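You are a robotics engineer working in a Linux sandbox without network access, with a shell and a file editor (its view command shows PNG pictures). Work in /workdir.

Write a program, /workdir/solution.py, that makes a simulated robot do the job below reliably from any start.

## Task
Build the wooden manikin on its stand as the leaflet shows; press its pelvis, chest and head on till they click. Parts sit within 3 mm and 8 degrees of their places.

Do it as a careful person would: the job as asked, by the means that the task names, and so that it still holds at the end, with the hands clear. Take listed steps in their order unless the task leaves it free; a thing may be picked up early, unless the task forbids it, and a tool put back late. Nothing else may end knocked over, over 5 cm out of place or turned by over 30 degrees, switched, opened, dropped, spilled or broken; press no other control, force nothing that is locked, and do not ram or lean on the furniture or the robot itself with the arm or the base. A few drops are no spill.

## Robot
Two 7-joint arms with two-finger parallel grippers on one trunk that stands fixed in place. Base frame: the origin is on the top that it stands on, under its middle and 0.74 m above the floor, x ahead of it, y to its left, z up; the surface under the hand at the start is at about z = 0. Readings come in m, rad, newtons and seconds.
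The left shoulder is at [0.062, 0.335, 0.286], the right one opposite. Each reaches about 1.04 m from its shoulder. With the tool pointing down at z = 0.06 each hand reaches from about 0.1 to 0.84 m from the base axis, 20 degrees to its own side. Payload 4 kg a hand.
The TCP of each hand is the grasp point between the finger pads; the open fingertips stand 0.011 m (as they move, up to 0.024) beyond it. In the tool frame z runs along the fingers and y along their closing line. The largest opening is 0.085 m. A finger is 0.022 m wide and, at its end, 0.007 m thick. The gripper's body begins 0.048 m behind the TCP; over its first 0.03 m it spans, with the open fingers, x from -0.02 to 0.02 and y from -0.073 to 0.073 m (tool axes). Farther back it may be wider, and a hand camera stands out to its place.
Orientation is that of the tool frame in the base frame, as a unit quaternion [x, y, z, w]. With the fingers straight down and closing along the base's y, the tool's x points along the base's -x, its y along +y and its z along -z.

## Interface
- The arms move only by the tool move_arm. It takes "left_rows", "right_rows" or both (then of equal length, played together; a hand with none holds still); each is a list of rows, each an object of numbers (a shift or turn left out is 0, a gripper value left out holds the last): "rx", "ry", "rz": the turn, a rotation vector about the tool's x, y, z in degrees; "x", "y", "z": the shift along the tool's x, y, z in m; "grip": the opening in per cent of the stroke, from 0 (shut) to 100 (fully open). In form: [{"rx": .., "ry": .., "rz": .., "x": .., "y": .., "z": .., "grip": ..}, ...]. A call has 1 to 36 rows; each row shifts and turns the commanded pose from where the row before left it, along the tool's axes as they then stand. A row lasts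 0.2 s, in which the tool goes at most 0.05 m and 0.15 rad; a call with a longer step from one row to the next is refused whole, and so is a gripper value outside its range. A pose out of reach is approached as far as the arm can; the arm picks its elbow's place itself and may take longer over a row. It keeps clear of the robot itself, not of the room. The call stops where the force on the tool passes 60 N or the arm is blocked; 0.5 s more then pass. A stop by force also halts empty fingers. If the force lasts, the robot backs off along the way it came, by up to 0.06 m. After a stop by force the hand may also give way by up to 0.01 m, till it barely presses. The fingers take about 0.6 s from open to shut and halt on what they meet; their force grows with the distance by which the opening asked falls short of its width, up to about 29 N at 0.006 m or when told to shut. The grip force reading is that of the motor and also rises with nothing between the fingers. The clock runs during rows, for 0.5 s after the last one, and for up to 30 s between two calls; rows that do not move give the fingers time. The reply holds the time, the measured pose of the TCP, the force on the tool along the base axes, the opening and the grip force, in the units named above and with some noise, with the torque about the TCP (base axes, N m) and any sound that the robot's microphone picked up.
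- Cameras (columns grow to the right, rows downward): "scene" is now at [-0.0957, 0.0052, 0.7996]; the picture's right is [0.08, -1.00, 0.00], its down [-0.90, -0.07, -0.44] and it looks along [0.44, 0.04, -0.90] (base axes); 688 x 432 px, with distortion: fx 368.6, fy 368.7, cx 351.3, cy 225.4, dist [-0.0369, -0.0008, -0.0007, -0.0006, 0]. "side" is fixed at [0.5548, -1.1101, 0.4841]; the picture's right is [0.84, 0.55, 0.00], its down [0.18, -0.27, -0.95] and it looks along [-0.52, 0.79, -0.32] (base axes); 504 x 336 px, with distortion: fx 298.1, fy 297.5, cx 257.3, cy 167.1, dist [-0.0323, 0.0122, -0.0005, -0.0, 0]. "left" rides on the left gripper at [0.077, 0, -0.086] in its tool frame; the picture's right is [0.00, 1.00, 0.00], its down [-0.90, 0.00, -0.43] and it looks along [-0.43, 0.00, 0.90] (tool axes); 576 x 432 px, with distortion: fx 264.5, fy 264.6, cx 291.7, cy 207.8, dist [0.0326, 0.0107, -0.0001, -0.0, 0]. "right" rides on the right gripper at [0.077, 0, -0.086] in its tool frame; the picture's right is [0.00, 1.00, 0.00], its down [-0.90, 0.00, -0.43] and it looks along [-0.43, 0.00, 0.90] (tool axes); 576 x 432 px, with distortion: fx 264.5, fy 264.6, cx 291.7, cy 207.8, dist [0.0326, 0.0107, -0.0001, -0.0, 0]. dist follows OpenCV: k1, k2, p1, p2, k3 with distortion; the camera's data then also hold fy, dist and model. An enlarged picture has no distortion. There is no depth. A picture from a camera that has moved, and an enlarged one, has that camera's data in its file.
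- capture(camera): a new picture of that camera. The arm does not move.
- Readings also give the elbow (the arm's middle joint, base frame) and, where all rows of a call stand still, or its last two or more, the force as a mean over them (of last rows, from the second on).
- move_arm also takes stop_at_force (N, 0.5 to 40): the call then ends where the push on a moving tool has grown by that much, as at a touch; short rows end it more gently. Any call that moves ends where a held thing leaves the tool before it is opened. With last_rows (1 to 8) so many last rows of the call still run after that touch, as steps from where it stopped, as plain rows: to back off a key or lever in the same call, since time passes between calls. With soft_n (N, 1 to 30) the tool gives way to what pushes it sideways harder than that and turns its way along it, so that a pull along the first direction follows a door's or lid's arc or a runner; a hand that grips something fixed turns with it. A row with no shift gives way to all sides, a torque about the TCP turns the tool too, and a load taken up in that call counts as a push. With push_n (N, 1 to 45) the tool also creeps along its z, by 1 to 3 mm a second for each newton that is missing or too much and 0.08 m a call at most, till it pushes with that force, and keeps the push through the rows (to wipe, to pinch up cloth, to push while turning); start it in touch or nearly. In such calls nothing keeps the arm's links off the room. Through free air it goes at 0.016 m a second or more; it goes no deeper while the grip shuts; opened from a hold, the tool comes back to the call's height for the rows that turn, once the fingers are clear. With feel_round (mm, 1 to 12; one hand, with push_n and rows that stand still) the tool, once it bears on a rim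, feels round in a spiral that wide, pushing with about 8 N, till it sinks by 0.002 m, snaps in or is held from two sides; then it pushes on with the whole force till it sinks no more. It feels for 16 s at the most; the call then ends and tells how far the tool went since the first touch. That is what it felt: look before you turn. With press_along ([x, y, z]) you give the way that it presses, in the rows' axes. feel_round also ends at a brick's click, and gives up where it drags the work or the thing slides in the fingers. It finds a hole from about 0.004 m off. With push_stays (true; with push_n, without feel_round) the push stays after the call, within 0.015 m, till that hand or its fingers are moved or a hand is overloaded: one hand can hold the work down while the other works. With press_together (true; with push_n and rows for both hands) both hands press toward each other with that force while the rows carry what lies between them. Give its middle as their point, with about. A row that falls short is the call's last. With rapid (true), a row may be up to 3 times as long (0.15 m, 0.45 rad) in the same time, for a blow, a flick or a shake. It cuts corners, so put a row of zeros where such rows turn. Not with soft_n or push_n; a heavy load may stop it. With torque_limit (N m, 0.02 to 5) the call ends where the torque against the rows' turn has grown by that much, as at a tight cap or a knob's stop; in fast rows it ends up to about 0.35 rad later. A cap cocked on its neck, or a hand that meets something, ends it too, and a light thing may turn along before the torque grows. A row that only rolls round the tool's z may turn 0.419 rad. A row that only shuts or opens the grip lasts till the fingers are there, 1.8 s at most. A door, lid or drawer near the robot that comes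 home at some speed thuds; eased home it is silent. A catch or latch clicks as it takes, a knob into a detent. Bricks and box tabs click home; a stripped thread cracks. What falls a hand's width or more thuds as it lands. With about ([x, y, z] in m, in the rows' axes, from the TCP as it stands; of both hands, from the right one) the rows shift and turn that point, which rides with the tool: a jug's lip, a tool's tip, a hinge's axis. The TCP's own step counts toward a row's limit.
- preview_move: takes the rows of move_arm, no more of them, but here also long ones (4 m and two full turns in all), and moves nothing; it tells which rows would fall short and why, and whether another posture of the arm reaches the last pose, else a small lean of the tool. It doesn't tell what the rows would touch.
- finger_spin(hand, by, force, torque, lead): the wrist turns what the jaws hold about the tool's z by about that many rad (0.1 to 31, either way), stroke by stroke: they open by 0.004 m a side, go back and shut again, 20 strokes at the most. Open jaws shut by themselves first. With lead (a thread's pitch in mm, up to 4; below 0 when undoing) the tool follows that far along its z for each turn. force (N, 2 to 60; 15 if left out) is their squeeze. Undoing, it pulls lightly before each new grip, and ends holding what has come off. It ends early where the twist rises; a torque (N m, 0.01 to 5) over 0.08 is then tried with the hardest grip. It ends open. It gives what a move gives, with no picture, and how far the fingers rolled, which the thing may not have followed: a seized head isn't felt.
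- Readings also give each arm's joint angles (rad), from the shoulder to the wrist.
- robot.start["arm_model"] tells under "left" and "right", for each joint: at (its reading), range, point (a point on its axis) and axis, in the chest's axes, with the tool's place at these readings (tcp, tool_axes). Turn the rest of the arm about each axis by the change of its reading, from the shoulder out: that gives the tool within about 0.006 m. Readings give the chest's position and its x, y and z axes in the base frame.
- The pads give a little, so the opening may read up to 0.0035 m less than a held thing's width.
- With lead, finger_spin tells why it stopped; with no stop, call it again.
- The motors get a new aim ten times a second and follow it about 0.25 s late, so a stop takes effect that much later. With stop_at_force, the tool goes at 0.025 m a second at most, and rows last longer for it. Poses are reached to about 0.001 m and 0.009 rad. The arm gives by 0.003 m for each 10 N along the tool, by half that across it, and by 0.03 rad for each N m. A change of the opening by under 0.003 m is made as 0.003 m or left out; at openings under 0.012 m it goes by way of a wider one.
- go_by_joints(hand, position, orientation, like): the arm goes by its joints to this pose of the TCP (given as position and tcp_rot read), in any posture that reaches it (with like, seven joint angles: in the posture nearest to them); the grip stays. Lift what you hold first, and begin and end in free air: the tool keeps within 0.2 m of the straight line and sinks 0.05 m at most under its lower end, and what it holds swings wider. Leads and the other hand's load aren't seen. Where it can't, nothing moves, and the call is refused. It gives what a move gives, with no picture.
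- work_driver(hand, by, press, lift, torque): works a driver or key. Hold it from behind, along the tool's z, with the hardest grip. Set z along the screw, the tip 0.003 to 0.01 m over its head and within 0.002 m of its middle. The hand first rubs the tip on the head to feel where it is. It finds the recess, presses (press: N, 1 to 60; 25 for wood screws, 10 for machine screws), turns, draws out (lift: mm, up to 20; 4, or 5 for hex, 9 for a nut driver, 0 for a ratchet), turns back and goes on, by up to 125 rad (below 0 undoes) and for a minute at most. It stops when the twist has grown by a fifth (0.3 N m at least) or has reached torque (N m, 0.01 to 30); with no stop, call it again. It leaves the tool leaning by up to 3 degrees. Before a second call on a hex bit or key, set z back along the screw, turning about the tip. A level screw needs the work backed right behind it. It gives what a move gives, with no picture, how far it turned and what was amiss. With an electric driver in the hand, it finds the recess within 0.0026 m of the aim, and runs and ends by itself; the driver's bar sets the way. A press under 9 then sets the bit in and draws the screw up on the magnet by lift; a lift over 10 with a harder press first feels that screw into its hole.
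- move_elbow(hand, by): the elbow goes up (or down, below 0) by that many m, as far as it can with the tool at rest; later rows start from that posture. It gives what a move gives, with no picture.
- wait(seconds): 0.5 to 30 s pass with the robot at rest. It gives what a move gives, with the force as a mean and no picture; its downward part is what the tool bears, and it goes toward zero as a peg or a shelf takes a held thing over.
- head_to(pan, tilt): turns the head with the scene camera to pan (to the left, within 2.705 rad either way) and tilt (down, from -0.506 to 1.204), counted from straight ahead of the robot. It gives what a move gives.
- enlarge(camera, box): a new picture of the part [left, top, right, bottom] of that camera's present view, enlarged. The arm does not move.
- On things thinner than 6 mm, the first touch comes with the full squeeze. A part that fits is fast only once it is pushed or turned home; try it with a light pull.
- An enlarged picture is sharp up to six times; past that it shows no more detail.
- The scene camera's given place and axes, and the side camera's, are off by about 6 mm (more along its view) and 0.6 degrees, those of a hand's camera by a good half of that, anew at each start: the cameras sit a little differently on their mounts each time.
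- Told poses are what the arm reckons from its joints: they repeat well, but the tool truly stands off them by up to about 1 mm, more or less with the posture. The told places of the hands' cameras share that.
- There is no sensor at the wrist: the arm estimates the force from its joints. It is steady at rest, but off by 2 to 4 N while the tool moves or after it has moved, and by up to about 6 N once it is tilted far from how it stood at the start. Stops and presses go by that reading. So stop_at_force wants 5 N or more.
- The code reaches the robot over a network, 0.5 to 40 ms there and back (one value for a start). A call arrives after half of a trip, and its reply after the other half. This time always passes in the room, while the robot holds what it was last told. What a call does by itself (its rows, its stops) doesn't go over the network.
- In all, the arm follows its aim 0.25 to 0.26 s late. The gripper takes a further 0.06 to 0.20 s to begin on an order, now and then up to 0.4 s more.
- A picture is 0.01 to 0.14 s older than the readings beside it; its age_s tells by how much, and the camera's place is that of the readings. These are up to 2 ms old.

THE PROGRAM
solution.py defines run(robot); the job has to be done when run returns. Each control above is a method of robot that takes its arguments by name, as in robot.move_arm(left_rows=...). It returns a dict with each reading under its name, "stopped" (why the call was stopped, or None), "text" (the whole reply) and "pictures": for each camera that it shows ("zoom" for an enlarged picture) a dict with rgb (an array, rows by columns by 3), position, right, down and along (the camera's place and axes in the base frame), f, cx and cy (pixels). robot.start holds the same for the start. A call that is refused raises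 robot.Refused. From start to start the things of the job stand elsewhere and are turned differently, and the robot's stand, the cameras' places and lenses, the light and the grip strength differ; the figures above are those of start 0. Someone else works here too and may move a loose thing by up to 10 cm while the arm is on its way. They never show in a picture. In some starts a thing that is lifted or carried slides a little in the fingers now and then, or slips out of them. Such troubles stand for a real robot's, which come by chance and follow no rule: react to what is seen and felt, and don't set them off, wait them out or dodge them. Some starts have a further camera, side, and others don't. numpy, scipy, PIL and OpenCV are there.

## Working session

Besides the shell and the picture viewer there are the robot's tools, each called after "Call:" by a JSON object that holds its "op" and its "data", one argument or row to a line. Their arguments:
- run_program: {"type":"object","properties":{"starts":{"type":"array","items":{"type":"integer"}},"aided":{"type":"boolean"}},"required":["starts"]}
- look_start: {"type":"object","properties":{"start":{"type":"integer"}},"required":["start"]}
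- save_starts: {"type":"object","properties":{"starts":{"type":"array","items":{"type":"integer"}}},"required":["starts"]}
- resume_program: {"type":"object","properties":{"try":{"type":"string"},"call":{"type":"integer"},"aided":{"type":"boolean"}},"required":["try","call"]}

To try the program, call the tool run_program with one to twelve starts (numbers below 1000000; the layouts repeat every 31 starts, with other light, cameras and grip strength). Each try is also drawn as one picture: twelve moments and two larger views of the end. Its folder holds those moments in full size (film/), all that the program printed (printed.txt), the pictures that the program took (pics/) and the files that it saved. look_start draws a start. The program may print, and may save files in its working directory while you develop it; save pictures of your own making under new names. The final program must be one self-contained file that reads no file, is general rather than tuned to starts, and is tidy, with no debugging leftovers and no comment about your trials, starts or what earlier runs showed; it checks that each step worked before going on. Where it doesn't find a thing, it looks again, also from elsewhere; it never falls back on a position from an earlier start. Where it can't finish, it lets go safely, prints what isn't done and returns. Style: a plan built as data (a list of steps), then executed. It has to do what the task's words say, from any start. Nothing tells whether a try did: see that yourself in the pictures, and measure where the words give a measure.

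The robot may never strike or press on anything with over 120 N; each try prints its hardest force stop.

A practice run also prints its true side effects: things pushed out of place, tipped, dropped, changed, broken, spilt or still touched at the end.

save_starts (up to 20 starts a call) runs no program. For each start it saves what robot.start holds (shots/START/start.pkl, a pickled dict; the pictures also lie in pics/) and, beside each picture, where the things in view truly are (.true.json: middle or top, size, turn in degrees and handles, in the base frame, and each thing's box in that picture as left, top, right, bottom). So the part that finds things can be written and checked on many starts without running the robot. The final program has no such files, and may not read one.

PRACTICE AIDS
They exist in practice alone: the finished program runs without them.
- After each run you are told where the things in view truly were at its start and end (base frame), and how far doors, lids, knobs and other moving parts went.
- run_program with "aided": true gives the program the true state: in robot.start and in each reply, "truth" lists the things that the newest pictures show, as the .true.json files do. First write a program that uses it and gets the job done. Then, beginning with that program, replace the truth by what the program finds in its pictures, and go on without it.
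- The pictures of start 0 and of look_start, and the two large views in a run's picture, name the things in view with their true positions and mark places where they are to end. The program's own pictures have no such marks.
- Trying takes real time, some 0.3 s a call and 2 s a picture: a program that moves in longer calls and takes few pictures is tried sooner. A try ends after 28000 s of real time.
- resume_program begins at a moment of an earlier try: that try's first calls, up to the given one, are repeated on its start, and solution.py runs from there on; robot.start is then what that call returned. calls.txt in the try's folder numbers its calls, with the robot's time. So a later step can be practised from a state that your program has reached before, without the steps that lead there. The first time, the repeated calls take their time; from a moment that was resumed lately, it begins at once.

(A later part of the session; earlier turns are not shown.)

Call:
{"op": "run_program", "data": {
  "starts": [0]
}}

```text
start 0: the program ran to its end; ended at 33 s after 36 calls; force stops 0; side effects: none; picture: runs/003_start0/film.png
truly, at the start (base frame, m): manikin foot middle [0.119, 0.218, 0.016], turned -93.0 degrees; manikin shin middle [0.16, 0.354, 0.036], turned 27.0 degrees; manikin thigh middle [0.436, 0.01, 0.036], turned 178.0 degrees; manikin foot middle [0.252, -0.178, 0.03], turned -100.0 degrees; manikin shin middle [0.375, -0.266, 0.036], turned -169.0 degrees; manikin thigh middle [0.138, -0.178, 0.036], turned -170.0 degrees; manikin waist middle [0.163, 0.005, 0.009], turned -112.0 degrees; manikin upper arm middle [0.43, 0.202, 0.008], turned -179.0 degrees; manikin forearm middle [0.27, -0.145, 0.052], turned -93.0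 degrees; manikin upper arm middle [0.233, -0.308, 0.008], turned 137.0 degrees; manikin forearm middle [0.267, -0.215, 0.052], turned -93.0 degrees; manikin pelvis middle [0.287, 0.236, 0.027], turned 97.0 degrees; manikin chest middle [0.431, -0.255, 0.017], turned -97.0 degrees; manikin head middle [0.343, 0.394, 0.014], turned 33.0 degrees; manikin leaflet middle [0.597, 0.043, 0.133], turned -90.0 degrees; ball and cone sketch middle [0.41, -0.63, 0.053], turned -90.0 degrees
truly, at the end (base frame, m): manikin foot middle [0.119, 0.218, 0.016], turned -93.0 degrees; manikin shin middle [0.16, 0.354, 0.036], turned 27.0 degrees; manikin thigh middle [0.436, 0.01, 0.036], turned 178.0 degrees; manikin foot middle [0.252, -0.178, 0.03], turned -100.0 degrees; manikin shin middle [0.375, -0.266, 0.036], turned -169.0 degrees; manikin thigh middle [0.138, -0.178, 0.036], turned -170.0 degrees; manikin waist middle [0.163, 0.005, 0.009], turned -112.0 degrees; manikin upper arm middle [0.43, 0.202, 0.008], turned -179.0 degrees; manikin forearm middle [0.27, -0.145, 0.052], turned -93.0 degrees; manikin upper arm middle [0.233, -0.308, 0.008], turned 137.0 degrees; manikin forearm middle [0.267, -0.215, 0.052], turned -93.0 degrees; manikin pelvis middle [0.287, 0.236, 0.027], turned 97.0 degrees; manikin chest middle [0.431, -0.255, 0.017], turned -97.0 degrees; manikin head middle [0.343, 0.394, 0.014], turned 33.0 degrees; ball and cone sketch middle [0.41, -0.63, 0.053], turned -90.0 degrees; manikin stand middle [0.25, 0.04, 0.086], turned -90.0 degrees
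osition: [0.462, -0.4245, 0.2662]
right_tcp_rot: [0.001, 1.0, 0.001, 0.0]
right_contact_force: [0.3, -0.1, -0.2]
right_torque: [-0.01, 0.05, -0.02]
right_finger_gap: 0.0851
right_grip_force: 0.0
right_joint angles: [0.494, 0.403, 1.037, 1.676, -0.363, 1.272, -2.527]
right_elbow: [0.2138, -0.2568, 0.6711]
chest position: [0.0001, -0.0, 0.2858]
chest axes: [[1.0, 0.0, 0.0], [0.0, 1.0, 0.0], [0.0, 0.0, 1.0]]
head pan, tilt: [0.082, 1.117]
0.3779120445251465 t: 32.8
left_position: [0.3, 0.0998, 0.2998]
left_tcp_rot: [-0.002, 1.0, 0.001, 0.003]
left_contact_force: [-0.5, -0.3, -1.1]
left_torque: [0.09, -0.06, -0.05]
left_finger_gap: 0.0851
left_grip_force: 0.0
left_joint angles: [-0.335, 0.442, -1.538, 1.777, 0.456, 1.372, 1.841]
left_elbow: [0.2198, 0.398, 0.6691]
right_position: [0.462, -0.4245, 0.2662]
right_tcp_rot: [0.001, 1.0, 0.001, 0.0]
right_contact_force: [0.4, -0.1, -0.1]
right_torque: [-0.02, 0.04, -0.03]
right_finger_gap: 0.0851
right_grip_force: 0.0
right_joint angles: [0.494, 0.403, 1.037, 1.676, -0.363, 1.272, -2.527]
right_elbow: [0.2138, -0.2568, 0.6711]
chest position: [0.0001, -0.0, 0.2858]
chest axes: [[1.0, 0.0, 0.0], [0.0, 1.0, 0.0], [0.0, 0.0, 1.0]]
head pan, tilt: [-0.002, 1.002] []
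0.3020296096801758 6.03 times; it has an f, cx and cy of its own {'position': array([0.2242, 0.1   , 0.3852]), 'right': array([-0.0031,  1.    ,  0.0017]), 'down': array([0.9009, 0.0021, 0.4339]), 'along': array([ 0.4339,  0.003 , -0.9009]), 'f': 1593.7, 'cx': 550.1, 'cy': 647.7, 'age_s': 0.118, 'rgb': (435, 576, 3)}
0.30753111839294434 2.92 times; it has an f, cx and cy of its own {'position': array([0.2242, 0.1   , 0.3852]), 'right': array([-0.0031,  1.    ,  0.0017]), 'down': array([0.9009, 0.0021, 0.4339]), 'along': array([ 0.4339,  0.003 , -0.9009]), 'f': 771.6, 'cx': 481.5, 'cy': 312.3, 'age_s': 0.102, 'rgb': (435, 576, 3)}
0.24948859214782715 1.03 times; it has an f, cx and cy of its own {'position': array([0.2242, 0.1   , 0.3852]), 'right': array([-0.0031,  1.    ,  0.0017]), 'down': array([0.9009, 0.0021, 0.4339]), 'along': array([ 0.4339,  0.003 , -0.9009]), 'f': 273.3, 'cx': 291.2, 'cy': 209.7, 'age_s': 0.109, 'rgb': (435, 576, 3)}
0.2393944263458252 9.07 times; it has an f, cx and cy of its own {'position': array([0.2242, 0.1   , 0.3852]), 'right': array([-0.0031,  1.    ,  0.0017]), 'down': array([0.9009, 0.0021, 0.4339]), 'along': array([ 0.4339,  0.003 , -0.9009]), 'f': 2398.1, 'cx': 2562.6, 'cy': 1776.7, 'age_s': 0.092, 'rgb': (435, 576, 3)}
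```

```bash
cd /workdir; head -c 6500 runs/003_start0/printed.txt; cat runs/003_start0/pics/*zoom.json | head -3
```

```text
/workdir/runs/003_start0 True 2 3.13.15 (main, Aug  5 2026, 12:25:43) [GCC 15.3.0]
  cap 0.41 [ 75.2   0.5 -85.5] [-0.4292  0.0003  0.9032] [-0.0008  1.     -0.0007] ['stopped', 'text', 'taken', 'pictures']
go 0.21 1.3 None [-0.1  0.6 -0.8] [ 0.     -0.1146  0.    ] [0.6, -1.1, 1.1] [0.421, 0.393, -0.379, 1.592, 0.155, 1.187, 2.309] [0.2069, 0.2701, 0.6748]
  cap 0.33 [ 75.6286   0.4    -85.7514] [-0.4295  0.0013  0.9031] [-0.0001  1.     -0.0015] ['stopped', 'text', 'taken', 'pictures']
   wait [ 0.4  0.6 -0.7] [0. 0. 0.] [0.6, -0.8, 1.4]
go 0.17 3.1 None [ 0.1 -0.7  0.4] [0. 0. 0.] [0.2, -0.2, 1.3] [0.421, 0.394, -0.38, 1.583, 0.154, 1.194, 2.309] [0.208, 0.2703, 0.6749]
  cap 0.29 [ 75.3   0.6 -85.9] [-0.4294  0.0006  0.9031] [-0.0005  1.     -0.0009] ['stopped', 'text', 'taken', 'pictures']
   wait [ 0.  -0.6  0.3] [0. 0. 0.] [0.2, -0.2, 1.3]
go 0.16 4.9 None [0.1 0.6 0.1] [0. 0. 0.] [0.0, -0.3, 1.3] [0.419, 0.394, -0.38, 1.587, 0.154, 1.192, 2.313] [0.2081, 0.271, 0.675]
  cap 0.29 [ 75.3   0.1 -85.7] [-0.4294  0.0005  0.9032] [-0.0007  1.     -0.0008] ['stopped', 'text', 'taken', 'pictures']
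   wait [0.1 0.5 0.2] [0. 0. 0.] [-0.1, -0.2, 1.3]
go 0.26 6.7 None [ 0.1 -0.5  0.2] [0. 0. 0.] [-0.1, -0.2, 1.3] [0.419, 0.394, -0.38, 1.587, 0.154, 1.192, 2.313] [0.2081, 0.271, 0.675]
  cap 0.29 [ 75.3   0.2 -85.7] [-0.4294  0.0004  0.9031] [-0.0007  1.     -0.0008] ['stopped', 'text', 'taken', 'pictures']
   wait [ 0.1 -0.4  0.2] [0. 0. 0.] [-0.1, -0.2, 1.2]
go 0.16 8.5 None [-0.7 -0.3  0.1] [0. 0. 0.] [-0.4, -0.6, 1.4] [0.417, 0.391, -0.38, 1.59, 0.154, 1.19, 2.313] [0.207, 0.271, 0.676]
  cap 0.27 [ 75.3   0.5 -85.8] [-0.4298  0.      0.9029] [-0.0004  1.     -0.0002] ['stopped', 'text', 'taken', 'pictures']
   wait [-0.6 -0.5 -0.1] [0. 0. 0.] [-0.6, -0.4, 1.3]
go 0.16 10.3 None [0.3 0.4 0. ] [0. 0. 0.] [-1.4, -0.1, 1.2] [0.415, 0.393, -0.38, 1.59, 0.154, 1.19, 2.314] [0.207, 0.271, 0.676]
  cap 0.28 [ 75.3   0.6 -85.7] [-0.4293  0.0005  0.9031] [-0.0003  1.     -0.0007] ['stopped', 'text', 'taken', 'pictures']
   wait [0.3 0.3 0. ] [0. 0. 0.] [-1.4, -0.1, 1.2]
go 0.55 13.6 None [-0.5  0.4 -0.4] [-0.      0.      0.1006] [-0.5, -0.4, 0.9] [0.497, 0.218, -0.208, 1.812, 0.051, 1.117, 1.37] [0.1421, 0.292, 0.6969]
  cap 0.31 [ 75.6961  -0.9607 -85.8   ] [-0.4312  0.0003  0.9022] [-0.0013  1.     -0.001 ] ['stopped', 'text', 'taken', 'pictures']
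   wait [-0.2  0.2 -0.4] [-0.      0.     -0.0978] [-0.4, -0.4, 0.9]
go 0.43 16.8 None [ 0.4 -0.1  0.1] [ 0.1417 -0.114   0.0599] [-0.1, -0.1, 1.2] [0.995, 0.178, 0.042, 1.922, 0.4, 1.044, -0.112] [0.1051, 0.2701, 0.6999]
  cap 0.43 [ 77.1126  -1.0285 -85.4755] [-0.4298  0.0007  0.9029] [-0.0006  1.0001 -0.0011] ['stopped', 'text', 'taken', 'pictures']
   wait [0.4 0.2 0.1] [ 0.0712 -0.0504 -0.1042] [-0.3, 0.8, 0.9]
go 0.48 20.2 None [-0.4 -0.3  0. ] [-0.2215  0.2036 -0.0593] [0.5, 0.4, 0.5] [1.1, 0.031, 0.07, 2.178, 0.663, 0.757, -1.482] [0.071, 0.3199, 0.706]
  cap 0.32 [ 77.5492  -0.3911 -85.1197] [-0.43   -0.0002  0.9028] [-0.0003  1.      0.0001] ['stopped', 'text', 'taken', 'pictures']
   wait [-0.2 -0.1 -0.1] [-0.0811  0.2036 -0.1404] [0.5, 0.3, 0.5]
0.06815910339355469 {'stopped': None, 'text': 'every row is in reach', 'every row is in reach': '', 'pictures': {}}
0.05071425437927246 {'stopped': None, 'text': 'every row is in reach', 'every row is in reach': '', 'pictures': {}}
2.0022315979003906 t: 31.6
left_position: [0.3, 0.0998, 0.2998]
left_tcp_rot: [-0.002, 1.0, 0.0, 0.003]
left_contact_force: [-0.4, -0.3, -1.1]
left_torque: [0.09, -0.06, -0.05]
left_finger_gap: 0.0851
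left_grip_force: 0.0
left_joint angles: [-0.335, 0.442, -1.538, 1.777, 0.456, 1.37, 1.841]
left_elbow: [0.2198, 0.398, 0.6691]
right_position: [0.462, -0.4245, 0.2662]
right_tcp_rot: [0.001, 1.0, 0.001, 0.0]
right_contact_force: [0.3, -0.1, -0.2]
right_torque: [-0.01, 0.05, -0.02]
right_finger_gap: 0.0851
right_grip_force: 0.0
right_joint angles: [0.494, 0.403, 1.037, 1.676, -0.363, 1.272, -2.527]
right_elbow: [0.2138, -0.2568, 0.6711]
chest position: [0.0001, -0.0, 0.2858]
chest axes: [[1.0, 0.0, 0.0], [0.0, 1.0, 0.0], [0.0, 0.0, 1.0]]
head pan, tilt: [0.082, 1.117]
0.3779120445251465 t: 32.8
left_position: [0.3, 0.0998, 0.2998]
left_tcp_rot: [-0.002, 1.0, 0.001, 0.003]
left_contact_force: [-0.5, -0.3, -1.1]
left_torque: [0.09, -0.06, -0.05]
left_finger_gap: 0.0851
left_grip_force: 0.0
left_joint angles: [-0.335, 0.442, -1.538, 1.777, 0.456, 1.372, 1.841]
left_elbow: [0.2198, 0.398, 0.6691]
right_position: [0.462, -0.4245, 0.2662]
right_tcp_rot: [0.001, 1.0, 0.001, 0.0]
right_contact_force: [0.4, -0.1, -0.1]
right_torque: [-0.02, 0.04, -0.03]
right_finger_gap: 0.0851
right_grip_force: 0.0
right_joint angles: [0.494, 0.403, 1.037, 1.676, -0.363, 1.272, -2.527]
right_elbow: [0.2138, -0.2568, 0.6711]
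chest position: [0.0001, -0.0, 0.2858]
chest axes: [[1.0, 0.0, 0.0], [0.0, 1.0, 0.0], [0.0, 0.0, 1.0]]
head pan, tilt: [-0.002, 1.002] []
0.3020296096801758 6.03 times; it has an f, cx and cy of its own {'position': array([0.2242, 0.1   , 0.3852]), 'right': array([-0.0031,  1.    ,  0.0017]), 'down': array([0.9009, 0.0021, 0.4339]), 'along': array([ 0.4339,  0.003 , -0.9009]), 'f': 1593.7, 'cx': 550.1, 'cy': 647.7, 'age_s': 0.118, 'rgb': (435, 576, 3)}
0.30753111839294434 2.92 times; it has an f, cx and cy of its own {'position': array([0.2242, 0.1   , 0.3852]), 'right': array([-0.0031,  1.    ,  0.0017]), 'down': array([0.9009, 0.0021, 0.4339]), 'along': array([ 0.4339,  0.003 , -0.9009]), 'f': 771.6, 'cx': 481.5, 'cy': 312.3, 'age_s': 0.102, 'rgb': (435, 576, 3)}
0.24948859214782715 1.03 times; it has an f, cx and cy of its own {'position': array([0.2242, 0.1   , 0.3852]), 'right': array([-0.0031,  1.    ,  0.0017]), 'down': array([0.9009, 0.0021, 0.4339]), 'along': array([ 0.4339,  0.003 , -0.9009]), 'f': 273.3, 'cx': 291.2, 'cy': 209.7, 'age_s': 0.109, 'rgb': (435, 576, 3)}
0.2393944263458252 9.07 times; it has an f, cx and cy of its own {'position': array([0.2242, 0.1   , 0.3852]), 'right': array([-0.0031,  1.    ,  0.0017]), 'down': array([0.9009, 0.0021, 0.4339]), 'along': array([ 0.4339,  0.003 , -0.9009]), 'f': 2398.1, 'cx': 2562.6, 'cy': 1776.7, 'age_s': 0.092, 'rgb': (435, 576, 3)}
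{"position": [0.2242, 0.1, 0.3852], "right": [-0.0031, 1.0, 0.0017], "down": [0.9009, 0.0021, 0.4339], "along": [0.4339, 0.003, -0.9009], "f": 1593.7, "cx": 550.1, "cy": 647.7, "age_s": 0.118}{"position": [0.2242, 0.1, 0.3852], "right": [-0.0031, 1.0, 0.0017], "down": [0.9009, 0.0021, 0.4339], "along": [0.4339, 0.003, -0.9009], "f": 771.6, "cx": 481.5, "cy": 312.3, "age_s": 0.102}{"position": [0.2242, 0.1, 0.3852], "right": [-0.0031, 1.0, 0.0017], "down": [0.9009, 0.0021, 0.4339], "along": [0.4339, 0.003, -0.9009], "f": 273.3, "cx": 291.2, "cy": 209.7, "age_s": 0.109}{"position": [0.2242, 0.1, 0.3852], "right": [-0.0031, 1.0, 0.0017], "down": [0.9009, 0.0021, 0.4339], "along": [0.4339, 0.003, -0.9009], "f": 2398.1, "cx": 2562.6, "cy": 1776.7, "age_s": 0.092}
```

```bash
cd /workdir; python3 - <<'E'
import pickle,numpy as np
from scipy.spatial.transform import Rotation as Rot
np.set_printoptions(precision=4,suppress=True,linewidth=200)
for s in (0,3):
  st=pickle.load(open(f'shots/{s}/start.pkl','rb'))
  for h in ('left','right'):
    m=st['arm_model'][h]
    P=np.array(m['point'])+st['chest position'];A=np.array(m['axis']);A/=np.linalg.norm(A,axis=1)[:,None]
    M=np.eye(4);M[:3,:3]=np.array(m['tool_axes']).T;M[:3,3]=np.array(m['tcp'])+st['chest position']
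    G=np.eye(4)
    print(h)
    for i in range(7):
        print('  ',G[:3,:3]@P[i]+G[:3,3],G[:3,:3]@A[i])
        R=Rot.from_rotvec(-A[i]*m['at'][i]).as_matrix();E=np.eye(4);E[:3,:3]=R;E[:3,3]=P[i]-R@P[i];G=G@E
    print((G@M)[:3])
E
grep -c . runs/003_start0/calls.txt; ls runs/003_start0/film
```

```text
left
   [0.0601 0.33   0.1575] [ 0.  0. -1.]
   [0.0601 0.3354 0.2858] [-0.  1.  0.]
   [0.0601 0.3417 0.4962] [ 0. -0.  1.]
   [0.0601 0.3354 0.7066] [-0.  1. -0.]
   [0.0602 0.329  0.915 ] [0. 0. 1.]
   [0.0602 0.3288 1.0209] [-0.0001  1.      0.    ]
   [0.0602 0.3286 1.1883] [ 0.     -0.0001  1.    ]
[[-1.      0.0001  0.      0.0602]
 [-0.0001 -1.     -0.0001  0.3285]
 [ 0.     -0.0001  1.      1.3304]]
right
   [ 0.0601 -0.33    0.1575] [0. 0. 1.]
   [ 0.0601 -0.3353  0.2858] [0.0001 1.     0.    ]
   [ 0.0601 -0.3417  0.4962] [ 0.0001 -0.     -1.    ]
   [ 0.0601 -0.3354  0.7066] [-0.      1.     -0.0001]
   [ 0.0602 -0.329   0.915 ] [ 0. -0. -1.]
   [ 0.0601 -0.3287  1.021 ] [-0.0001  1.     -0.    ]
   [ 0.0602 -0.3287  1.1884] [ 0. -0. -1.]
[[-1.      0.0001 -0.      0.0602]
 [-0.0001 -1.      0.     -0.3286]
 [-0.      0.      1.      1.3305]]
left
   [0.06   0.33   0.1575] [ 0.  0. -1.]
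   [0.06   0.3353 0.2858] [-0.  1.  0.]
   [0.06   0.3418 0.4962] [-0.  0.  1.]
   [0.06   0.3354 0.7066] [-0.0001  1.     -0.    ]
   [0.06  0.329 0.915] [-0.0001 -0.      1.    ]
   [0.0599 0.3289 1.021 ] [-0.0002  1.      0.    ]
   [0.0599 0.3287 1.1884] [-0. -0.  1.]
[[-1.      0.0002 -0.      0.06  ]
 [-0.0002 -1.     -0.      0.3287]
 [-0.     -0.      1.      1.3305]]
right
   [ 0.06   -0.33    0.1575] [0. 0. 1.]
   [ 0.06   -0.3354  0.2858] [-0.  1.  0.]
   [ 0.0599 -0.3417  0.4962] [-0. -0. -1.]
   [ 0.06   -0.3354  0.7066] [ 0.  1. -0.]
   [ 0.06  -0.329  0.915] [-0.0001 -0.     -1.    ]
   [ 0.06   -0.3288  1.021 ] [-0.  1. -0.]
   [ 0.0601 -0.3286  1.1884] [-0. -0. -1.]
[[-1.      0.      0.      0.0601]
 [-0.     -1.      0.     -0.3286]
 [ 0.      0.      1.      1.3305]]
36
00_0s.png
01_0s.png
02_6s.png
03_6s.png
04_11s.png
05_11s.png
06_17s.png
07_17s.png
08_32s.png
09_32s.png
10_33s.png
11_33s.png
```

```bash
cd /workdir; cat > dev/a_base.py <<'E'
"""Builds the wooden manikin on its stand, as the leaflet shows."""
from dataclasses import dataclass, field

import cv2
import numpy as np
from scipy import ndimage
from scipy.optimize import least_squares
from scipy.spatial import cKDTree
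from scipy.spatial.transform import Rotation

MM = 0.001
DEG = np.pi / 180
EX, EY, EZ = np.eye(3)
HANDS = ("left", "right")


# ---------------------------------------------------------------- geometry

def unit(v):
    v = np.asarray(v, float)
    return v / np.maximum(np.linalg.norm(v, axis=-1, keepdims=True), 1e-12)


def norm(v):
    return np.linalg.norm(v, axis=-1)


def rot(axis, angle):
    """Rotation matrices about unit axes; both arguments may be batches."""
    axis, angle = np.asarray(axis, float), np.asarray(angle, float)[..., None, None]
    cross = np.cross(np.eye(3), axis[..., None, :])
    return np.eye(3) + np.sin(angle) * cross + (1 - np.cos(angle)) * (cross @ cross)


def rot_from(vector):
    return rot(unit(vector), norm(vector))


def rot_vector(matrix):
    return Rotation.from_matrix(matrix).as_rotvec()


def frame(rotation=np.eye(3), position=(0, 0, 0)):
    """Homogeneous transforms; both arguments may be batches."""
    rotation, position = np.asarray(rotation, float), np.asarray(position, float)
    out = np.zeros(np.broadcast_shapes(rotation.shape[:-2], position.shape[:-1]) + (4, 4))
    out[..., :3, :3], out[..., :3, 3], out[..., 3, 3] = rotation, position, 1
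    return out


def shift(vector):
    return frame(position=vector)


def inverse(pose):
    back = np.swapaxes(pose[..., :3, :3], -1, -2)
    return frame(back, -(back @ pose[..., :3, 3:])[..., 0])


def apply(pose, points):
    return np.asarray(points) @ np.swapaxes(pose[..., :3, :3], -1, -2) + pose[..., None, :3, 3]


def place(pose, point):
    return pose[..., :3, :3] @ np.asarray(point, float) + pose[..., :3, 3]


def nudged(pose, step):
    """The pose shifted by step[:3] and turned about its own origin by step[3:], in the outer axes."""
    return frame(rot_from(step[3:]) @ pose[:3, :3], pose[:3, 3] + step[:3])


def offset(pose, start):
    """The step that nudges start into pose."""
    return np.r_[pose[:3, 3] - start[:3, 3], rot_vector(pose[:3, :3] @ start[:3, :3].T)]


def wrap(angle):
    return (angle + np.pi) % (2 * np.pi) - np.pi


def angle_between(a, b):
    return np.arccos(np.clip(np.sum(unit(a) * unit(b), axis=-1), -1, 1))


def line_of(start, end, step=0.01, turn=3 * DEG):
    """Poses along the straight line from start to end, without start."""
    way = offset(end, start)
    count = max(1, int(np.ceil(max(norm(way[:3]) / step, norm(way[3:]) / turn) - 1e-9)))
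    return np.array([nudged(start, way * (i + 1) / count) for i in range(count)])
E
cat > dev/kin_tmp.py <<'E'
from a_base import *
class Chain:
    """Kinematics of one arm, from the model that the robot gives."""

    def __init__(self, model, chest):
        self.low, self.high = np.array(model["range"]).T
        points, axes = apply(chest, model["point"]), unit(model["axis"]) @ chest[:3, :3].T
        self.points, self.axes = np.zeros((7, 3)), np.zeros((7, 3))
        undo = np.eye(4)
        for i, reading in enumerate(model["at"]):
            self.points[i], self.axes[i] = place(undo, points[i]), undo[:3, :3] @ axes[i]
            back = rot(axes[i], -reading)
            undo = undo @ frame(back, points[i] - back @ points[i])
        tool = frame(Rotation.from_matrix(np.array(model["tool_axes"]).T).as_matrix(), model["tcp"])
        self.tool = undo @ chest @ tool
        self.shoulder = np.r_[self.points[0, :2], self.points[1, 2]]
        self.upper, self.fore, self.wrist = np.diff(np.r_[self.points[[1, 3, 5], 2], self.tool[2, 3]])
        self.signs = np.sign(self.axes[:, 1] + self.axes[:, 2])

    def forward(self, q):
        """Tool poses, joint points and joint axes for a batch of postures."""
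        pose = np.broadcast_to(np.eye(4), q.shape[:-1] + (4, 4))
        points, axes = [], []
        for i in range(7):
            points.append(place(pose, self.points[i]))
            axes.append(pose[..., :3, :3] @ self.axes[i])
            turn = rot(self.axes[i], q[..., i])
            pose = pose @ frame(turn, self.points[i] - turn @ self.points[i])
        return pose @ self.tool, np.stack(points, -2), np.stack(axes, -2)

    def postures(self, tools, swivels):
        """Closed-form postures (poses, choices, 7) for the given elbow swivels; NaN where out of reach."""
        def split(m, sign):
            return (np.arctan2(sign * m[..., 1, 2], sign * m[..., 0, 2]), sign * np.arccos(np.clip(m[..., 2, 2], -1, 1)),
                    np.arctan2(sign * m[..., 2, 1], -sign * m[..., 2, 0]))
        reach = tools[:, :3, 3] - self.wrist * tools[:, :3, 2] - self.shoulder
        cosine = (norm(reach) ** 2 - self.upper ** 2 - self.fore ** 2) / (2 * self.upper * self.fore)
        elbow = np.where(np.abs(cosine) < 1, np.arccos(np.clip(cosine, -1, 1)), np.nan)
        lean = angle_between(reach, EZ) - np.arctan2(self.fore * np.sin(elbow), self.upper + self.fore * np.cos(elbow))
        upright = rot(EZ, np.arctan2(reach[:, 1], reach[:, 0])) @ rot(EY, lean)
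        upper = rot(unit(reach)[:, None], swivels) @ upright[:, None]
        wrist = np.swapaxes(upper @ rot(EY, elbow)[:, None], -1, -2) @ (tools[:, None, :3, :3] @ self.tool[:3, :3].T)
        elbow = np.broadcast_to(elbow[:, None], upper.shape[:2])
        found = [np.stack(split(upper, a) + (elbow,) + split(wrist, b), -1) for a in (1, -1) for b in (1, -1)]
        return np.concatenate(found, 1) * self.signs

    def solve(self, tools, q, rounds=3):
        """The postures next to q that reach the poses, and by how much they miss them."""
        for i in range(rounds + 1):
            now, points, axes = self.forward(q)
            spin = np.cross(now[..., :3, :3], tools[..., :3, :3], axis=-2).sum(-1) / 2
            miss = np.concatenate([tools[..., :3, 3] - now[..., :3, 3], 0.3 * spin], -1)
            if i == rounds:
                return q, norm(miss)
            rate = np.concatenate([np.cross(axes, now[..., None, :3, 3] - points), 0.3 * axes], -1)
            square = np.swapaxes(rate, -1, -2) @ rate + 1e-4 * np.eye(6)
            q = q + np.clip((rate @ np.linalg.solve(square, miss[..., None]))[..., 0], -0.4, 0.4)

    def slack(self, q):
        """How far the postures are from the nearest joint limit."""
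        return np.nan_to_num(np.minimum(q - self.low, self.high - q).min(-1), nan=-1)
E
cd dev; python3 - <<'E'
import pickle,time
from kin_tmp import *
np.set_printoptions(precision=3,suppress=True,linewidth=200)
st=pickle.load(open('../shots/0/start.pkl','rb'))
for h in HANDS:
    c=Chain(st['arm_model'][h],frame(np.array(st['chest axes']).T,st['chest position']))
    q=np.array(st[h+'_joint angles']); T,_,_=c.forward(q); print(T[:3,3],st[h+'_position'])
    Q=c.postures(T[None],np.radians([-20,0,20]))[0]; print(Q,q)
    print(norm(c.forward(Q)[0][:,:3,3]-T[:3,3]))
    print(c.solve(T,Q)[1])
    t=time.time();Q=c.postures(np.repeat(T[None],2000,0),np.radians(np.arange(-60,61,20)));print(time.time()-t); c.forward(Q[:,0]);print(time.time()-t)
print(rot(EZ,0.3),Rotation.from_rotvec([0,0,.3]).as_matrix())
E
```

```text
[0.456 0.054 0.265] [0.4562, 0.0549, 0.2645]
[[ 0.209  0.509 -0.646  1.418  0.307  1.317  2.27 ]
 [ 0.607  0.447  0.     1.418 -0.001  1.277  2.534]
 [ 1.005  0.509  0.646  1.418 -0.309  1.317  2.798]
 [ 0.209  0.509 -0.646  1.418 -2.835 -1.317 -0.872]
 [ 0.607  0.447  0.     1.418  3.14  -1.277 -0.608]
 [ 1.005  0.509  0.646  1.418  2.832 -1.317 -0.343]
 [-2.933 -0.509  2.495  1.418  0.307  1.317  2.27 ]
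 [-2.534 -0.447 -3.142  1.418 -0.001  1.277  2.534]
 [-2.136 -0.509 -2.495  1.418 -0.309  1.317  2.798]
 [-2.933 -0.509  2.495  1.418 -2.835 -1.317 -0.872]
 [-2.534 -0.447 -3.142  1.418  3.14  -1.277 -0.608]
 [-2.136 -0.509 -2.495  1.418  2.832 -1.317 -0.343]] [ 0.382  0.475 -0.353  1.408  0.164  1.288  2.396]
[0.008 0.001 0.008 0.008 0.    0.008 0.023 0.025 0.023 0.023 0.024 0.023]
[0. 0. 0. 0. 0. 0. 0. 0. 0. 0. 0. 0.]
0.024152517318725586
0.02924513816833496
[ 0.462 -0.424  0.266] [0.462, -0.4245, 0.2662]
[[ 0.374  0.382  0.85   1.651 -0.302  1.246 -2.606]
 [-0.232  0.289 -0.     1.651 -0.002  1.202 -2.911]
 [-0.839  0.382 -0.85   1.651  0.298  1.245  3.067]
 [ 0.374  0.382  0.85   1.651  2.84  -1.246  0.535]
 [-0.232  0.289 -0.     1.651  3.139 -1.202  0.23 ]
 [-0.839  0.382 -0.85   1.651 -2.844 -1.245 -0.074]
 [-2.767 -0.382 -2.292  1.651 -0.302  1.246 -2.606]
 [ 2.909 -0.289  3.142  1.651 -0.002  1.202 -2.911]
 [ 2.303 -0.382  2.292  1.651  0.298  1.245  3.067]
 [-2.767 -0.382 -2.292  1.651  2.84  -1.246  0.535]
 [ 2.909 -0.289  3.142  1.651  3.139 -1.202  0.23 ]
 [ 2.303 -0.382  2.292  1.651 -2.844 -1.245 -0.074]] [ 0.494  0.403  1.037  1.676 -0.363  1.272 -2.527]
[0.01  0.001 0.01  0.01  0.001 0.01  0.023 0.025 0.023 0.022 0.024 0.022]
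[0. 0. 0. 0. 0. 0. 0. 0. 0. 0. 0. 0.]
0.008945465087890625
0.013398885726928711
[[ 0.955 -0.296  0.   ]
 [ 0.296  0.955  0.   ]
 [ 0.     0.     1.   ]] [[ 0.955 -0.296  0.   ]
 [ 0.296  0.955  0.   ]
 [ 0.     0.     1.   ]]
```

```bash
cd /workdir; cat > dev/collect.py <<'E'
from kin_tmp import *
import pickle,time
np.set_printoptions(precision=3,suppress=True,linewidth=200)
CAM=frame(np.array([[0,1,0],[-0.9028,0,-0.43],[-0.43,0,0.9028]]).T,[0.077,0,-0.086])
HS=np.array([[0,s*0.047,0.0,0.017] for s in (1,-1)]+[[0,s*0.055,-0.03,0.025] for s in (1,-1)]+[[0,s*0.045,-0.065,0.035] for s in (1,-1)]+[[0,0,-0.09,0.045],[0.08,0,-0.1,0.03],[0.05,0,-0.12,0.03],[0,0,-0.15,0.07],[0,0,-0.2,0.05],[0,0,-0.25,0.05],[0,0,-0.31,0.06]])
class Rig:
    def __init__(s,robot,things,stand):
        s.robot=robot; s.r=robot.start; st=robot.start
        s.ch={h:Chain(st['arm_model'][h],frame(np.array(st['chest axes']).T,st['chest position'])) for h in HANDS}
        pts=[]
        for t in things:
            if 'leaflet' in t['name']:
                c=t['centre']
                for a in np.linspace(0,1,20):
                    for b in np.linspace(-.23,.23,30): pts.append([c[0]-0.11+a*0.14,c[1]+b,a*0.28])
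                continue
            r=max(t['size'][:2]+([t['size'][2]] if t['tilt']>30 else []))/2
            for z in np.linspace(0,t['foot_top_z'][1],6):
                for a in np.linspace(0,6.28,12): pts.append([t['centre'][0]+r*np.cos(a),t['centre'][1]+r*np.sin(a),z])
        pts+=[[*stand,z] for z in np.linspace(0,0.18,30)]
        pts+=[[x-z*0.1,y,z] for z in np.linspace(0,0.9,40) for x in (-0.06,0.05) for y in (-0.05,0.05)]
        pts+=[[x,y,0.16+max(0,x-0.45)*1.2] for x in np.linspace(0,0.6,20) for y in np.linspace(stand[1]-0.52,stand[1]-1.0,20)]
        s.tree=cKDTree(pts); s.log=[]
    def q(s,h): return np.array(s.r[h+'_joint angles'])
    def pose(s,h): return frame(Rotation.from_quat(s.r[h+'_tcp_rot']).as_matrix(),s.r[h+'_position'])
    def spheres(s,h,Q):
        T,P,_=s.ch[h].forward(Q)
        a=np.linspace(0,1,7)[:,None]
        C=np.concatenate([apply(T,HS[:,:3]),P[:,None,3]*(1-a)+P[:,None,5]*a,P[:,None,1]*(1-a)+P[:,None,3]*a],1)
        return C,np.r_[HS[:,3],[0.055]*7,[0.065]*7]
    def clear(s,h,Q):
        C,R=s.spheres(h,Q)
        d=np.minimum(s.tree.query(C,distance_upper_bound=0.12)[0],C[...,2]-0.025)-R
        o='left' if h=='right' else 'right'
        Co,Ro=s.spheres(o,s.q(o)[None]); Co=Co[0]
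        cols=np.array([[0.06,y,z] for y in (0.33,-0.33) for z in np.linspace(0.03,0.28,6)])
        d2=(norm(C[:,:,None]-Co)-R[:,None]-Ro).min((1,2))-0.02
        d3=(norm(C[:,:13,None]-cols)-R[:13,None]-0.06).min((1,2))
        return np.minimum(np.minimum(d.min(1),d2),d3)
    def seg(s,h,a,b):
        n=int(np.abs(a-b).max()/0.03)+2
        Q=np.linspace(a,b,n)
        if s.clear(h,Q).min()<0.005: return False
        p=s.ch[h].forward(Q)[0][:,:3,3]
        return p[:,2].min()>min(p[0,2],p[-1,2])-0.04 and norm(p-np.linspace(p[0],p[-1],n)).max()<0.17
    def ik(s,h,T):
        Q=s.ch[h].postures(T[None],np.radians(np.arange(-50,51,10)))[0]
        Q=Q[s.ch[h].slack(Q)>0.08]
        Q=Q[(Q[:,1]>0)|(abs(Q[:,0])<2)]
        if not len(Q): return Q
        Q,e=s.ch[h].solve(T,Q); Q=Q[(e<1e-3)&(s.ch[h].slack(Q)>0.05)]
        if not len(Q): return Q
        Q=Q[s.clear(h,Q)>0.012]
        return Q[np.argsort(norm(Q-s.q(h)))]
    def go(s,h,T):
        Q=s.ik(h,T)
        if not len(Q): return False
        q0=s.q(h); rng=np.random.default_rng(0); path=None
        for q in Q[:3]:
            if s.seg(h,q0,q): path=[q]; break
        for i in range(150):
            if path: break
            q=Q[i%min(3,len(Q))]; m=(q+q0)/2+rng.normal(0,0.3,7)
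            if s.ch[h].slack(m)>0.1 and s.seg(h,q0,m) and s.seg(h,m,q): path=[m,q]
        if not path: print('no path'); return False
        for q in path:
            P=s.ch[h].forward(q)[0]
            try: s.r=s.robot.go_by_joints(hand=h,position=P[:3,3].tolist(),orientation=Rotation.from_matrix(P[:3,:3]).as_quat().tolist(),like=q.tolist())
            except s.robot.Refused as e: print('refused',e); return False
            print(h,s.r['t'],s.r['stopped'],'dq',np.abs(s.q(h)-q).max().round(3),(offset(s.pose(h),P)*1000).round(1))
        s.r=s.robot.wait(seconds=0.5)
        return True
    def shot(s,h,tag,target=None,size=None,cam=None):
        cam=cam or h
        if target is None: p=s.robot.capture(camera=cam)['pictures'][cam]
        else:
            b=s.robot.start['pictures'][cam]; Cm=s.pose(cam)@CAM
            v=place(inverse(Cm),target); x=v[:2]/v[2]; x=x*(1+b['dist'][0]*x@x if 0 else 1+b['dist'][0]*(x@x)); u=x*b['f']+[b['cx'],b['cy']]
            hh=max(35,size/2/v[2]*b['f'])
            box=[int(u[0]-hh),int(u[1]-hh),int(u[0]+hh),int(u[1]+hh)]
            try: p=s.robot.enlarge(camera=cam,box=box)['pictures']['zoom']
            except s.robot.Refused as e: print('refused',e); return
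        s.log.append(dict(tag=tag,hand=cam,pic=p,r={k:v for k,v in s.r.items() if k not in('pictures','text')}))
    def view(s,h,target,az,el,dist,pitch=0,roll=0):
        d=-np.array([np.cos(az*DEG)*np.cos(el*DEG),np.sin(az*DEG)*np.cos(el*DEG),np.sin(el*DEG)])
        right=np.array([np.sin(az*DEG),-np.cos(az*DEG),0])
        R=np.c_[right,np.cross(d,right),d]@rot(EZ,roll*DEG)@rot(EX,-pitch*DEG)
        return s.go(h,frame(R,np.array(target)-d*dist)@inverse(CAM))
    def save(s): pickle.dump(s.log,open('log.pkl','wb'))
E
cat > solution.py <<'E'
import sys,json
sys.path.insert(0,'/workdir/dev')
from collect import *
def run(robot):
    things=json.load(open('/workdir/shots/0/pics/000_scene.true.json'))['things'][:15]
    g=Rig(robot,things,[0.25,0.04])
    park={'left':frame(rot(EZ,0.6)@rot(EY,np.pi),[0.3,0.65,0.35]),'right':frame(rot(EZ,-0.6)@rot(EY,np.pi),[0.35,-0.6,0.38])}
    g.go('right',park['right'])
    # calibration views
    for az,el,d in ((180,80,0.4),(150,65,0.35),(210,60,0.35),(120,70,0.4),(240,75,0.35),(90,75,0.4),(270,70,0.4),(180,50,0.3)):
        if g.view('left',[0.46,0.04,0.05],az,el,d,12): g.shot('left','cal'); g.shot('left','calz',[0.5,0.04,0.05],0.2)
    def orbit(h,tag,c,size,dist=0.19):
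        n=0
        for el in (85,50,25):
            for az in (range(0,360,120) if el==85 else range(0,360,40)):
                for dd in (dist,dist+0.07):
                    if g.view(h,c,az,el,dd,10): g.shot(h,tag,c,size); n+=1; break
        print(tag,n)
    orbit('left','stand',[0.25,0.04,0.03],0.14,0.24)
    orbit('left','thigh',[0.436,0.01,0.036],0.08)
    orbit('left','upper',[0.43,0.202,0.008],0.08)
    orbit('left','waist',[0.163,0.005,0.009],0.05)
    orbit('left','pelvis',[0.287,0.236,0.027],0.08)
    orbit('left','head',[0.343,0.394,0.014],0.05)
    g.save()
E
```

```text
(no output)
```

Call:
{"op": "run_program", "data": {
  "starts": [0],
  "aided": true
}}

```text
start 0: the program ran to its end; ended at 444 s after 256 calls; force stops 0; side effects: none; picture: runs/004_start0/film.png
truly, at the start (base frame, m): manikin foot middle [0.119, 0.218, 0.016], turned -93.0 degrees; manikin shin middle [0.16, 0.354, 0.036], turned 27.0 degrees; manikin thigh middle [0.436, 0.01, 0.036], turned 178.0 degrees; manikin foot middle [0.252, -0.178, 0.03], turned -100.0 degrees; manikin shin middle [0.375, -0.266, 0.036], turned -169.0 degrees; manikin thigh middle [0.138, -0.178, 0.036], turned -170.0 degrees; manikin waist middle [0.163, 0.005, 0.009], turned -112.0 degrees; manikin upper arm middle [0.43, 0.202, 0.008], turned -179.0 degrees; manikin forearm middle [0.27, -0.145, 0.052], turned -93.0 degrees; manikin upper arm middle [0.233, -0.308, 0.008], turned 137.0 degrees; manikin forearm middle [0.267, -0.215, 0.052], turned -93.0 degrees; manikin pelvis middle [0.287, 0.236, 0.027], turned 97.0 degrees; manikin chest middle [0.431, -0.255, 0.017], turned -97.0 degrees; manikin head middle [0.343, 0.394, 0.014], turned 33.0 degrees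; manikin leaflet middle [0.597, 0.043, 0.133], turned -90.0 degrees; ball and cone sketch middle [0.41, -0.63, 0.053], turned -90.0 degrees
truly, at the end (base frame, m): manikin foot middle [0.119, 0.218, 0.016], turned -93.0 degrees; manikin shin middle [0.16, 0.354, 0.036], turned 27.0 degrees; manikin thigh middle [0.436, 0.01, 0.036], turned 178.0 degrees; manikin foot middle [0.252, -0.178, 0.03], turned -100.0 degrees; manikin shin middle [0.375, -0.266, 0.036], turned -169.0 degrees; manikin thigh middle [0.138, -0.178, 0.036], turned -170.0 degrees; manikin waist middle [0.163, 0.005, 0.009], turned -112.0 degrees; manikin upper arm middle [0.43, 0.202, 0.008], turned -179.0 degrees; manikin forearm middle [0.27, -0.145, 0.052], turned -93.0 degrees; manikin upper arm middle [0.233, -0.308, 0.008], turned 137.0 degrees; manikin forearm middle [0.267, -0.215, 0.052], turned -93.0 degrees; manikin pelvis middle [0.287, 0.236, 0.027], turned 97.0 degrees; manikin chest middle [0.431, -0.255, 0.017], turned -97.0 degrees; manikin head middle [0.343, 0.394, 0.014], turned 33.0 degrees; peg board middle [0.239, 0.238, 0.021], turned -94.0 degrees; manikin stand middle [0.25, 0.04, 0.086], turned -90.0 degrees
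0.4 -1.8  0.4]
no path
no path
left 250.8 None dq 0.007 [-0.3 -0.6 -0.2  5.4  3.3 -2. ]
left 255.6 None dq 0.005 [-0.1  0.   0.4  1.3 -1.3  1. ]
upper 10
left 264.5 None dq 0.024 [-0.1  0.1 -0.  -2.7 -0.9  1.3]
left 268.8 None dq 0.004 [-0.2  0.3 -0.2 -2.  -1.5 -0.2]
left 274.6 None dq 0.007 [ 0.  -0.4 -0.1 -0.   2.4 -0.4]
left 282.8 None dq 0.014 [ 0.3 -0.6 -0.5  5.1  3.3 -2.4]
left 290.1 None dq 0.029 [-0.2 -0.2 -0.2  1.7 -0.4 -1.5]
left 294.3 None dq 0.047 [-0.2  0.3 -0.2 -1.9  0.  -2. ]
left 297.2 None dq 0.016 [ 0.2 -0.2  0.2 -0.6  0.6  3. ]
left 300.1 None dq 0.027 [0.5 0.3 0.1 0.2 0.  3.7]
left 302.5 None dq 0.004 [0.6 0.3 0.1 2.7 2.8 1. ]
left 306.0 None dq 0.026 [-0.  -0.1  0.3  0.5  1.1  0.6]
left 309.8 None dq 0.008 [ 0.3  0.4  0.2 -0.4 -5.2  2.2]
left 312.0 None dq 0.03 [-0.4  0.3 -1.1  5.5  1.7 -3.3]
waist 8
left 319.5 None dq 0.013 [ 0.3 -0.2  0.3 -1.8 -1.4  3.9]
left 325.3 None dq 0.03 [-0.3 -0.4 -0.1 -0.3  0.1 -0.3]
left 330.5 None dq 0.019 [ 0.1  0.2  0.2 -0.5  0.   5.1]
left 338.2 None dq 0.005 [ 0.3  0.3 -0.3  4.3 -0.8  1.1]
left 340.9 None dq 0.01 [ 0.5  0.1  0.  -3.6 -2.5  2.6]
left 346.1 None dq 0.091 [-0.3  0.  -0.2  1.   2.2  1.1]
left 349.2 None dq 0.053 [ 0.3  0.3  0.   3.1 -2.1 -0.4]
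left 359.3 None dq 0.026 [-0.1 -0.4  0.   1.5 -3.8  0.4]
left 361.9 None dq 0.023 [-0.1 -0.3  0.3  2.7 -1.9  1.8]
left 364.5 None dq 0.007 [ 0.1 -0.1 -0.2  1.2 -0.   2.7]
left 368.0 None dq 0.02 [-0.1  0.5  0.   3.6  0.3  1.8]
left 370.9 None dq 0.048 [ 0.1  0.4 -0.1 -2.4  1.2  1. ]
left 375.0 None dq 0.007 [ 0.7 -0.3 -0.6 -0.5  1.1 -0.6]
pelvis 11
left 379.7 None dq 0.045 [-0.6  0.3 -0.2 -6.  -1.5 -0.5]
left 385.7 None dq 0.014 [ 0.4 -0.2 -0.7  1.5  1.5 -2.3]
left 391.6 None dq 0.012 [ 0.   0.1 -0.6  3.5 -0.4 -4.1]
left 402.3 None dq 0.018 [ 0.3  0.3  0.5  2.8 -0.8  3.5]
left 405.1 None dq 0.018 [ 0.1  0.3 -0.1  4.2 -2.2 -1.3]
left 407.7 None dq 0.006 [-0.3  0.1 -0.5 -1.1 -3.1 -0.1]
left 410.5 None dq 0.012 [ 0.1 -0.2 -0.2 -0.3 -4.   4.3]
left 416.5 None dq 0.036 [-0.  -0.5 -0.6 -1.9 -0.6  0.7]
left 419.1 None dq 0.012 [-0.2 -0.3 -0.6  3.9 -1.   5.9]
left 422.8 None dq 0.012 [ 0.4  0.1  0.  -5.3  0.2 -2. ]
left 425.7 None dq 0.01 [ 0.1 -0.  -0.3 -5.3 -3.8 -0.8]
left 428.4 None dq 0.005 [ 0.4 -0.1 -0.3 -0.2 -2.7 -0.5]
left 431.4 None dq 0.015 [-0.3  0.3 -0.2 -0.9 -3.5  5.7]
left 436.2 None dq 0.009 [ 0.5  0.3  0.1 -6.   3.8 -1.8]
left 440.1 None dq 0.022 [ 0.2  0.  -0.3 -2.9  1.5 -3.8]
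left 443.0 None dq 0.006 [-0.3  0.  -0.3  2.4  1.2 -1. ]
head 15
```

```bash
cd /workdir; d=$(ls -d runs/* | tail -1); echo $d; grep -v dq $d/printed.txt | sort | uniq -c | head -30; grep dq $d/printed.txt | head -20
```

```text
runs/004_start0
      1 head 15
      8 no path
      1 pelvis 11
      1 stand 13
      1 thigh 12
      1 upper 10
      1 waist 8
right 1.8 None dq 0.019 [-0.5 -0.5  0.3  2.5  1.3 -4.9]
left 4.5 None dq 0.011 [-0.2 -0.4 -0.4  1.9 -2.5 -2.1]
left 8.0 None dq 0.014 [ 0.2  0.5  0.2 -2.3 -1.4 -1.1]
left 13.9 None dq 0.006 [-0.2  0.3 -0.1  1.4  2.2 -1.9]
left 19.4 None dq 0.052 [-0.1  0.2 -0.5 -4.2  1.9  5.3]
left 24.3 None dq 0.01 [-0.1 -0.1  0.1 -4.6 -5.9 -0.1]
left 31.9 None dq 0.016 [ 0.2  0.6 -0.4 -1.   3.   0.1]
left 41.2 None dq 0.028 [-0.3 -0.7  0.2 -0.1 -1.3  5.7]
left 52.0 None dq 0.014 [-0.2 -0.2  0.   2.   0.   0. ]
left 61.4 None dq 0.104 [ 0.   0.2 -0.5  0.  -5.1  0. ]
left 68.5 None dq 0.033 [ 0.2  0.1 -0.   0.5  3.1  2.6]
left 72.1 None dq 0.016 [-0.1  0.1 -0.5  0.  -1.5 -0. ]
left 79.1 None dq 0.131 [ 0.2  0.3  0.1 -0.3  2.7 -4.8]
left 85.0 None dq 0.064 [ 0.5  0.1  0.5  1.5 -3.7  2.5]
left 90.6 None dq 0.067 [ 0.2 -0.3  0.3 -2.1 -0.5  0.4]
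left 94.5 None dq 0.075 [ 0.1 -0.  -0.2 -3.5 -5.1  2.8]
left 97.5 None dq 0.047 [-0.1  0.2  0.1  3.5 -0.4 -1.5]
left 100.9 None dq 0.019 [-0.3 -0.2  0.2  1.6 -3.3 -0.1]
left 105.6 None dq 0.066 [-0.4 -0.6 -0.1  0.8 -0.9  0.4]
left 108.4 None dq 0.017 [-0.5  0.2 -0.4  1.1 -1.9  1.6]
```

```bash
cd /workdir; cat > solution.py <<'E'
import sys,json
sys.path.insert(0,'/workdir/dev')
from collect import *
def run(robot):
    things=json.load(open('/workdir/shots/0/pics/000_scene.true.json'))['things'][:15]
    g=Rig(robot,things,[0.25,0.04])
    park={'left':frame(rot(EZ,0.6)@rot(EY,np.pi),[0.3,0.65,0.35]),'right':frame(rot(EZ,-0.6)@rot(EY,np.pi),[0.35,-0.6,0.38])}
    g.go('left',park['left'])
    for az,el,d in ((180,80,0.4),(150,65,0.35),(210,60,0.35),(120,70,0.4),(240,75,0.35),(90,75,0.4),(270,70,0.4),(180,50,0.3)):
        if g.view('right',[0.46,0.04,0.05],az,el,d,12): g.shot('right','cal'); g.shot('right','calz',[0.5,0.04,0.05],0.2)
    def orbit(h,tag,c,size,dist=0.19,extra=()):
        n=0
        for el in (85,50,28):
            for az in (range(0,360,120) if el==85 else range(0,360,40)):
                for dd in (dist,dist+0.07):
                    if g.view(h,c,az,el,dd,10):
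                        g.shot(h,tag,c,size); n+=1
                        for e in extra: g.shot(h,*e)
                        break
        print(tag,n)
    orbit('right','foot',[0.252,-0.178,0.03],0.055,extra=[('forearm',[0.267,-0.215,0.052],0.085)])
    orbit('right','chest',[0.431,-0.255,0.017],0.11,0.2,extra=[('shin',[0.375,-0.266,0.036],0.08)])
    orbit('right','upper',[0.233,-0.308,0.008],0.08)
    # the hand as seen by the other
    c=np.array([0.3,-0.15,0.45])
    for yaw in (0,90,180):
        g.go('right',frame(rot(EZ,yaw*DEG)@rot(EY,np.pi),c-[0,0,0.1]))
        if g.view('left',c,80,10,0.42,0):
            g.shot('left','hand',c,0.36)
            if yaw==0:
                for o in (50,20):
                    g.r=robot.move_arm(right_rows=[{'grip':o}]); g.shot('left','hand',c-[0,0,0.05],0.2)
                g.r=robot.move_arm(right_rows=[{'grip':100}])
    g.go('right',park['right'])
    if g.view('left',[0,0,0.3],50,10,0.55,0): g.shot('left','mast')
    if g.view('left',[0,0,0.3],85,10,0.6,0): g.shot('left','mast')
    if g.view('left',[0.55,0.04,0.15],95,20,0.55,0): g.shot('left','mast')
    g.save()
E
```

```text
(no output)
```

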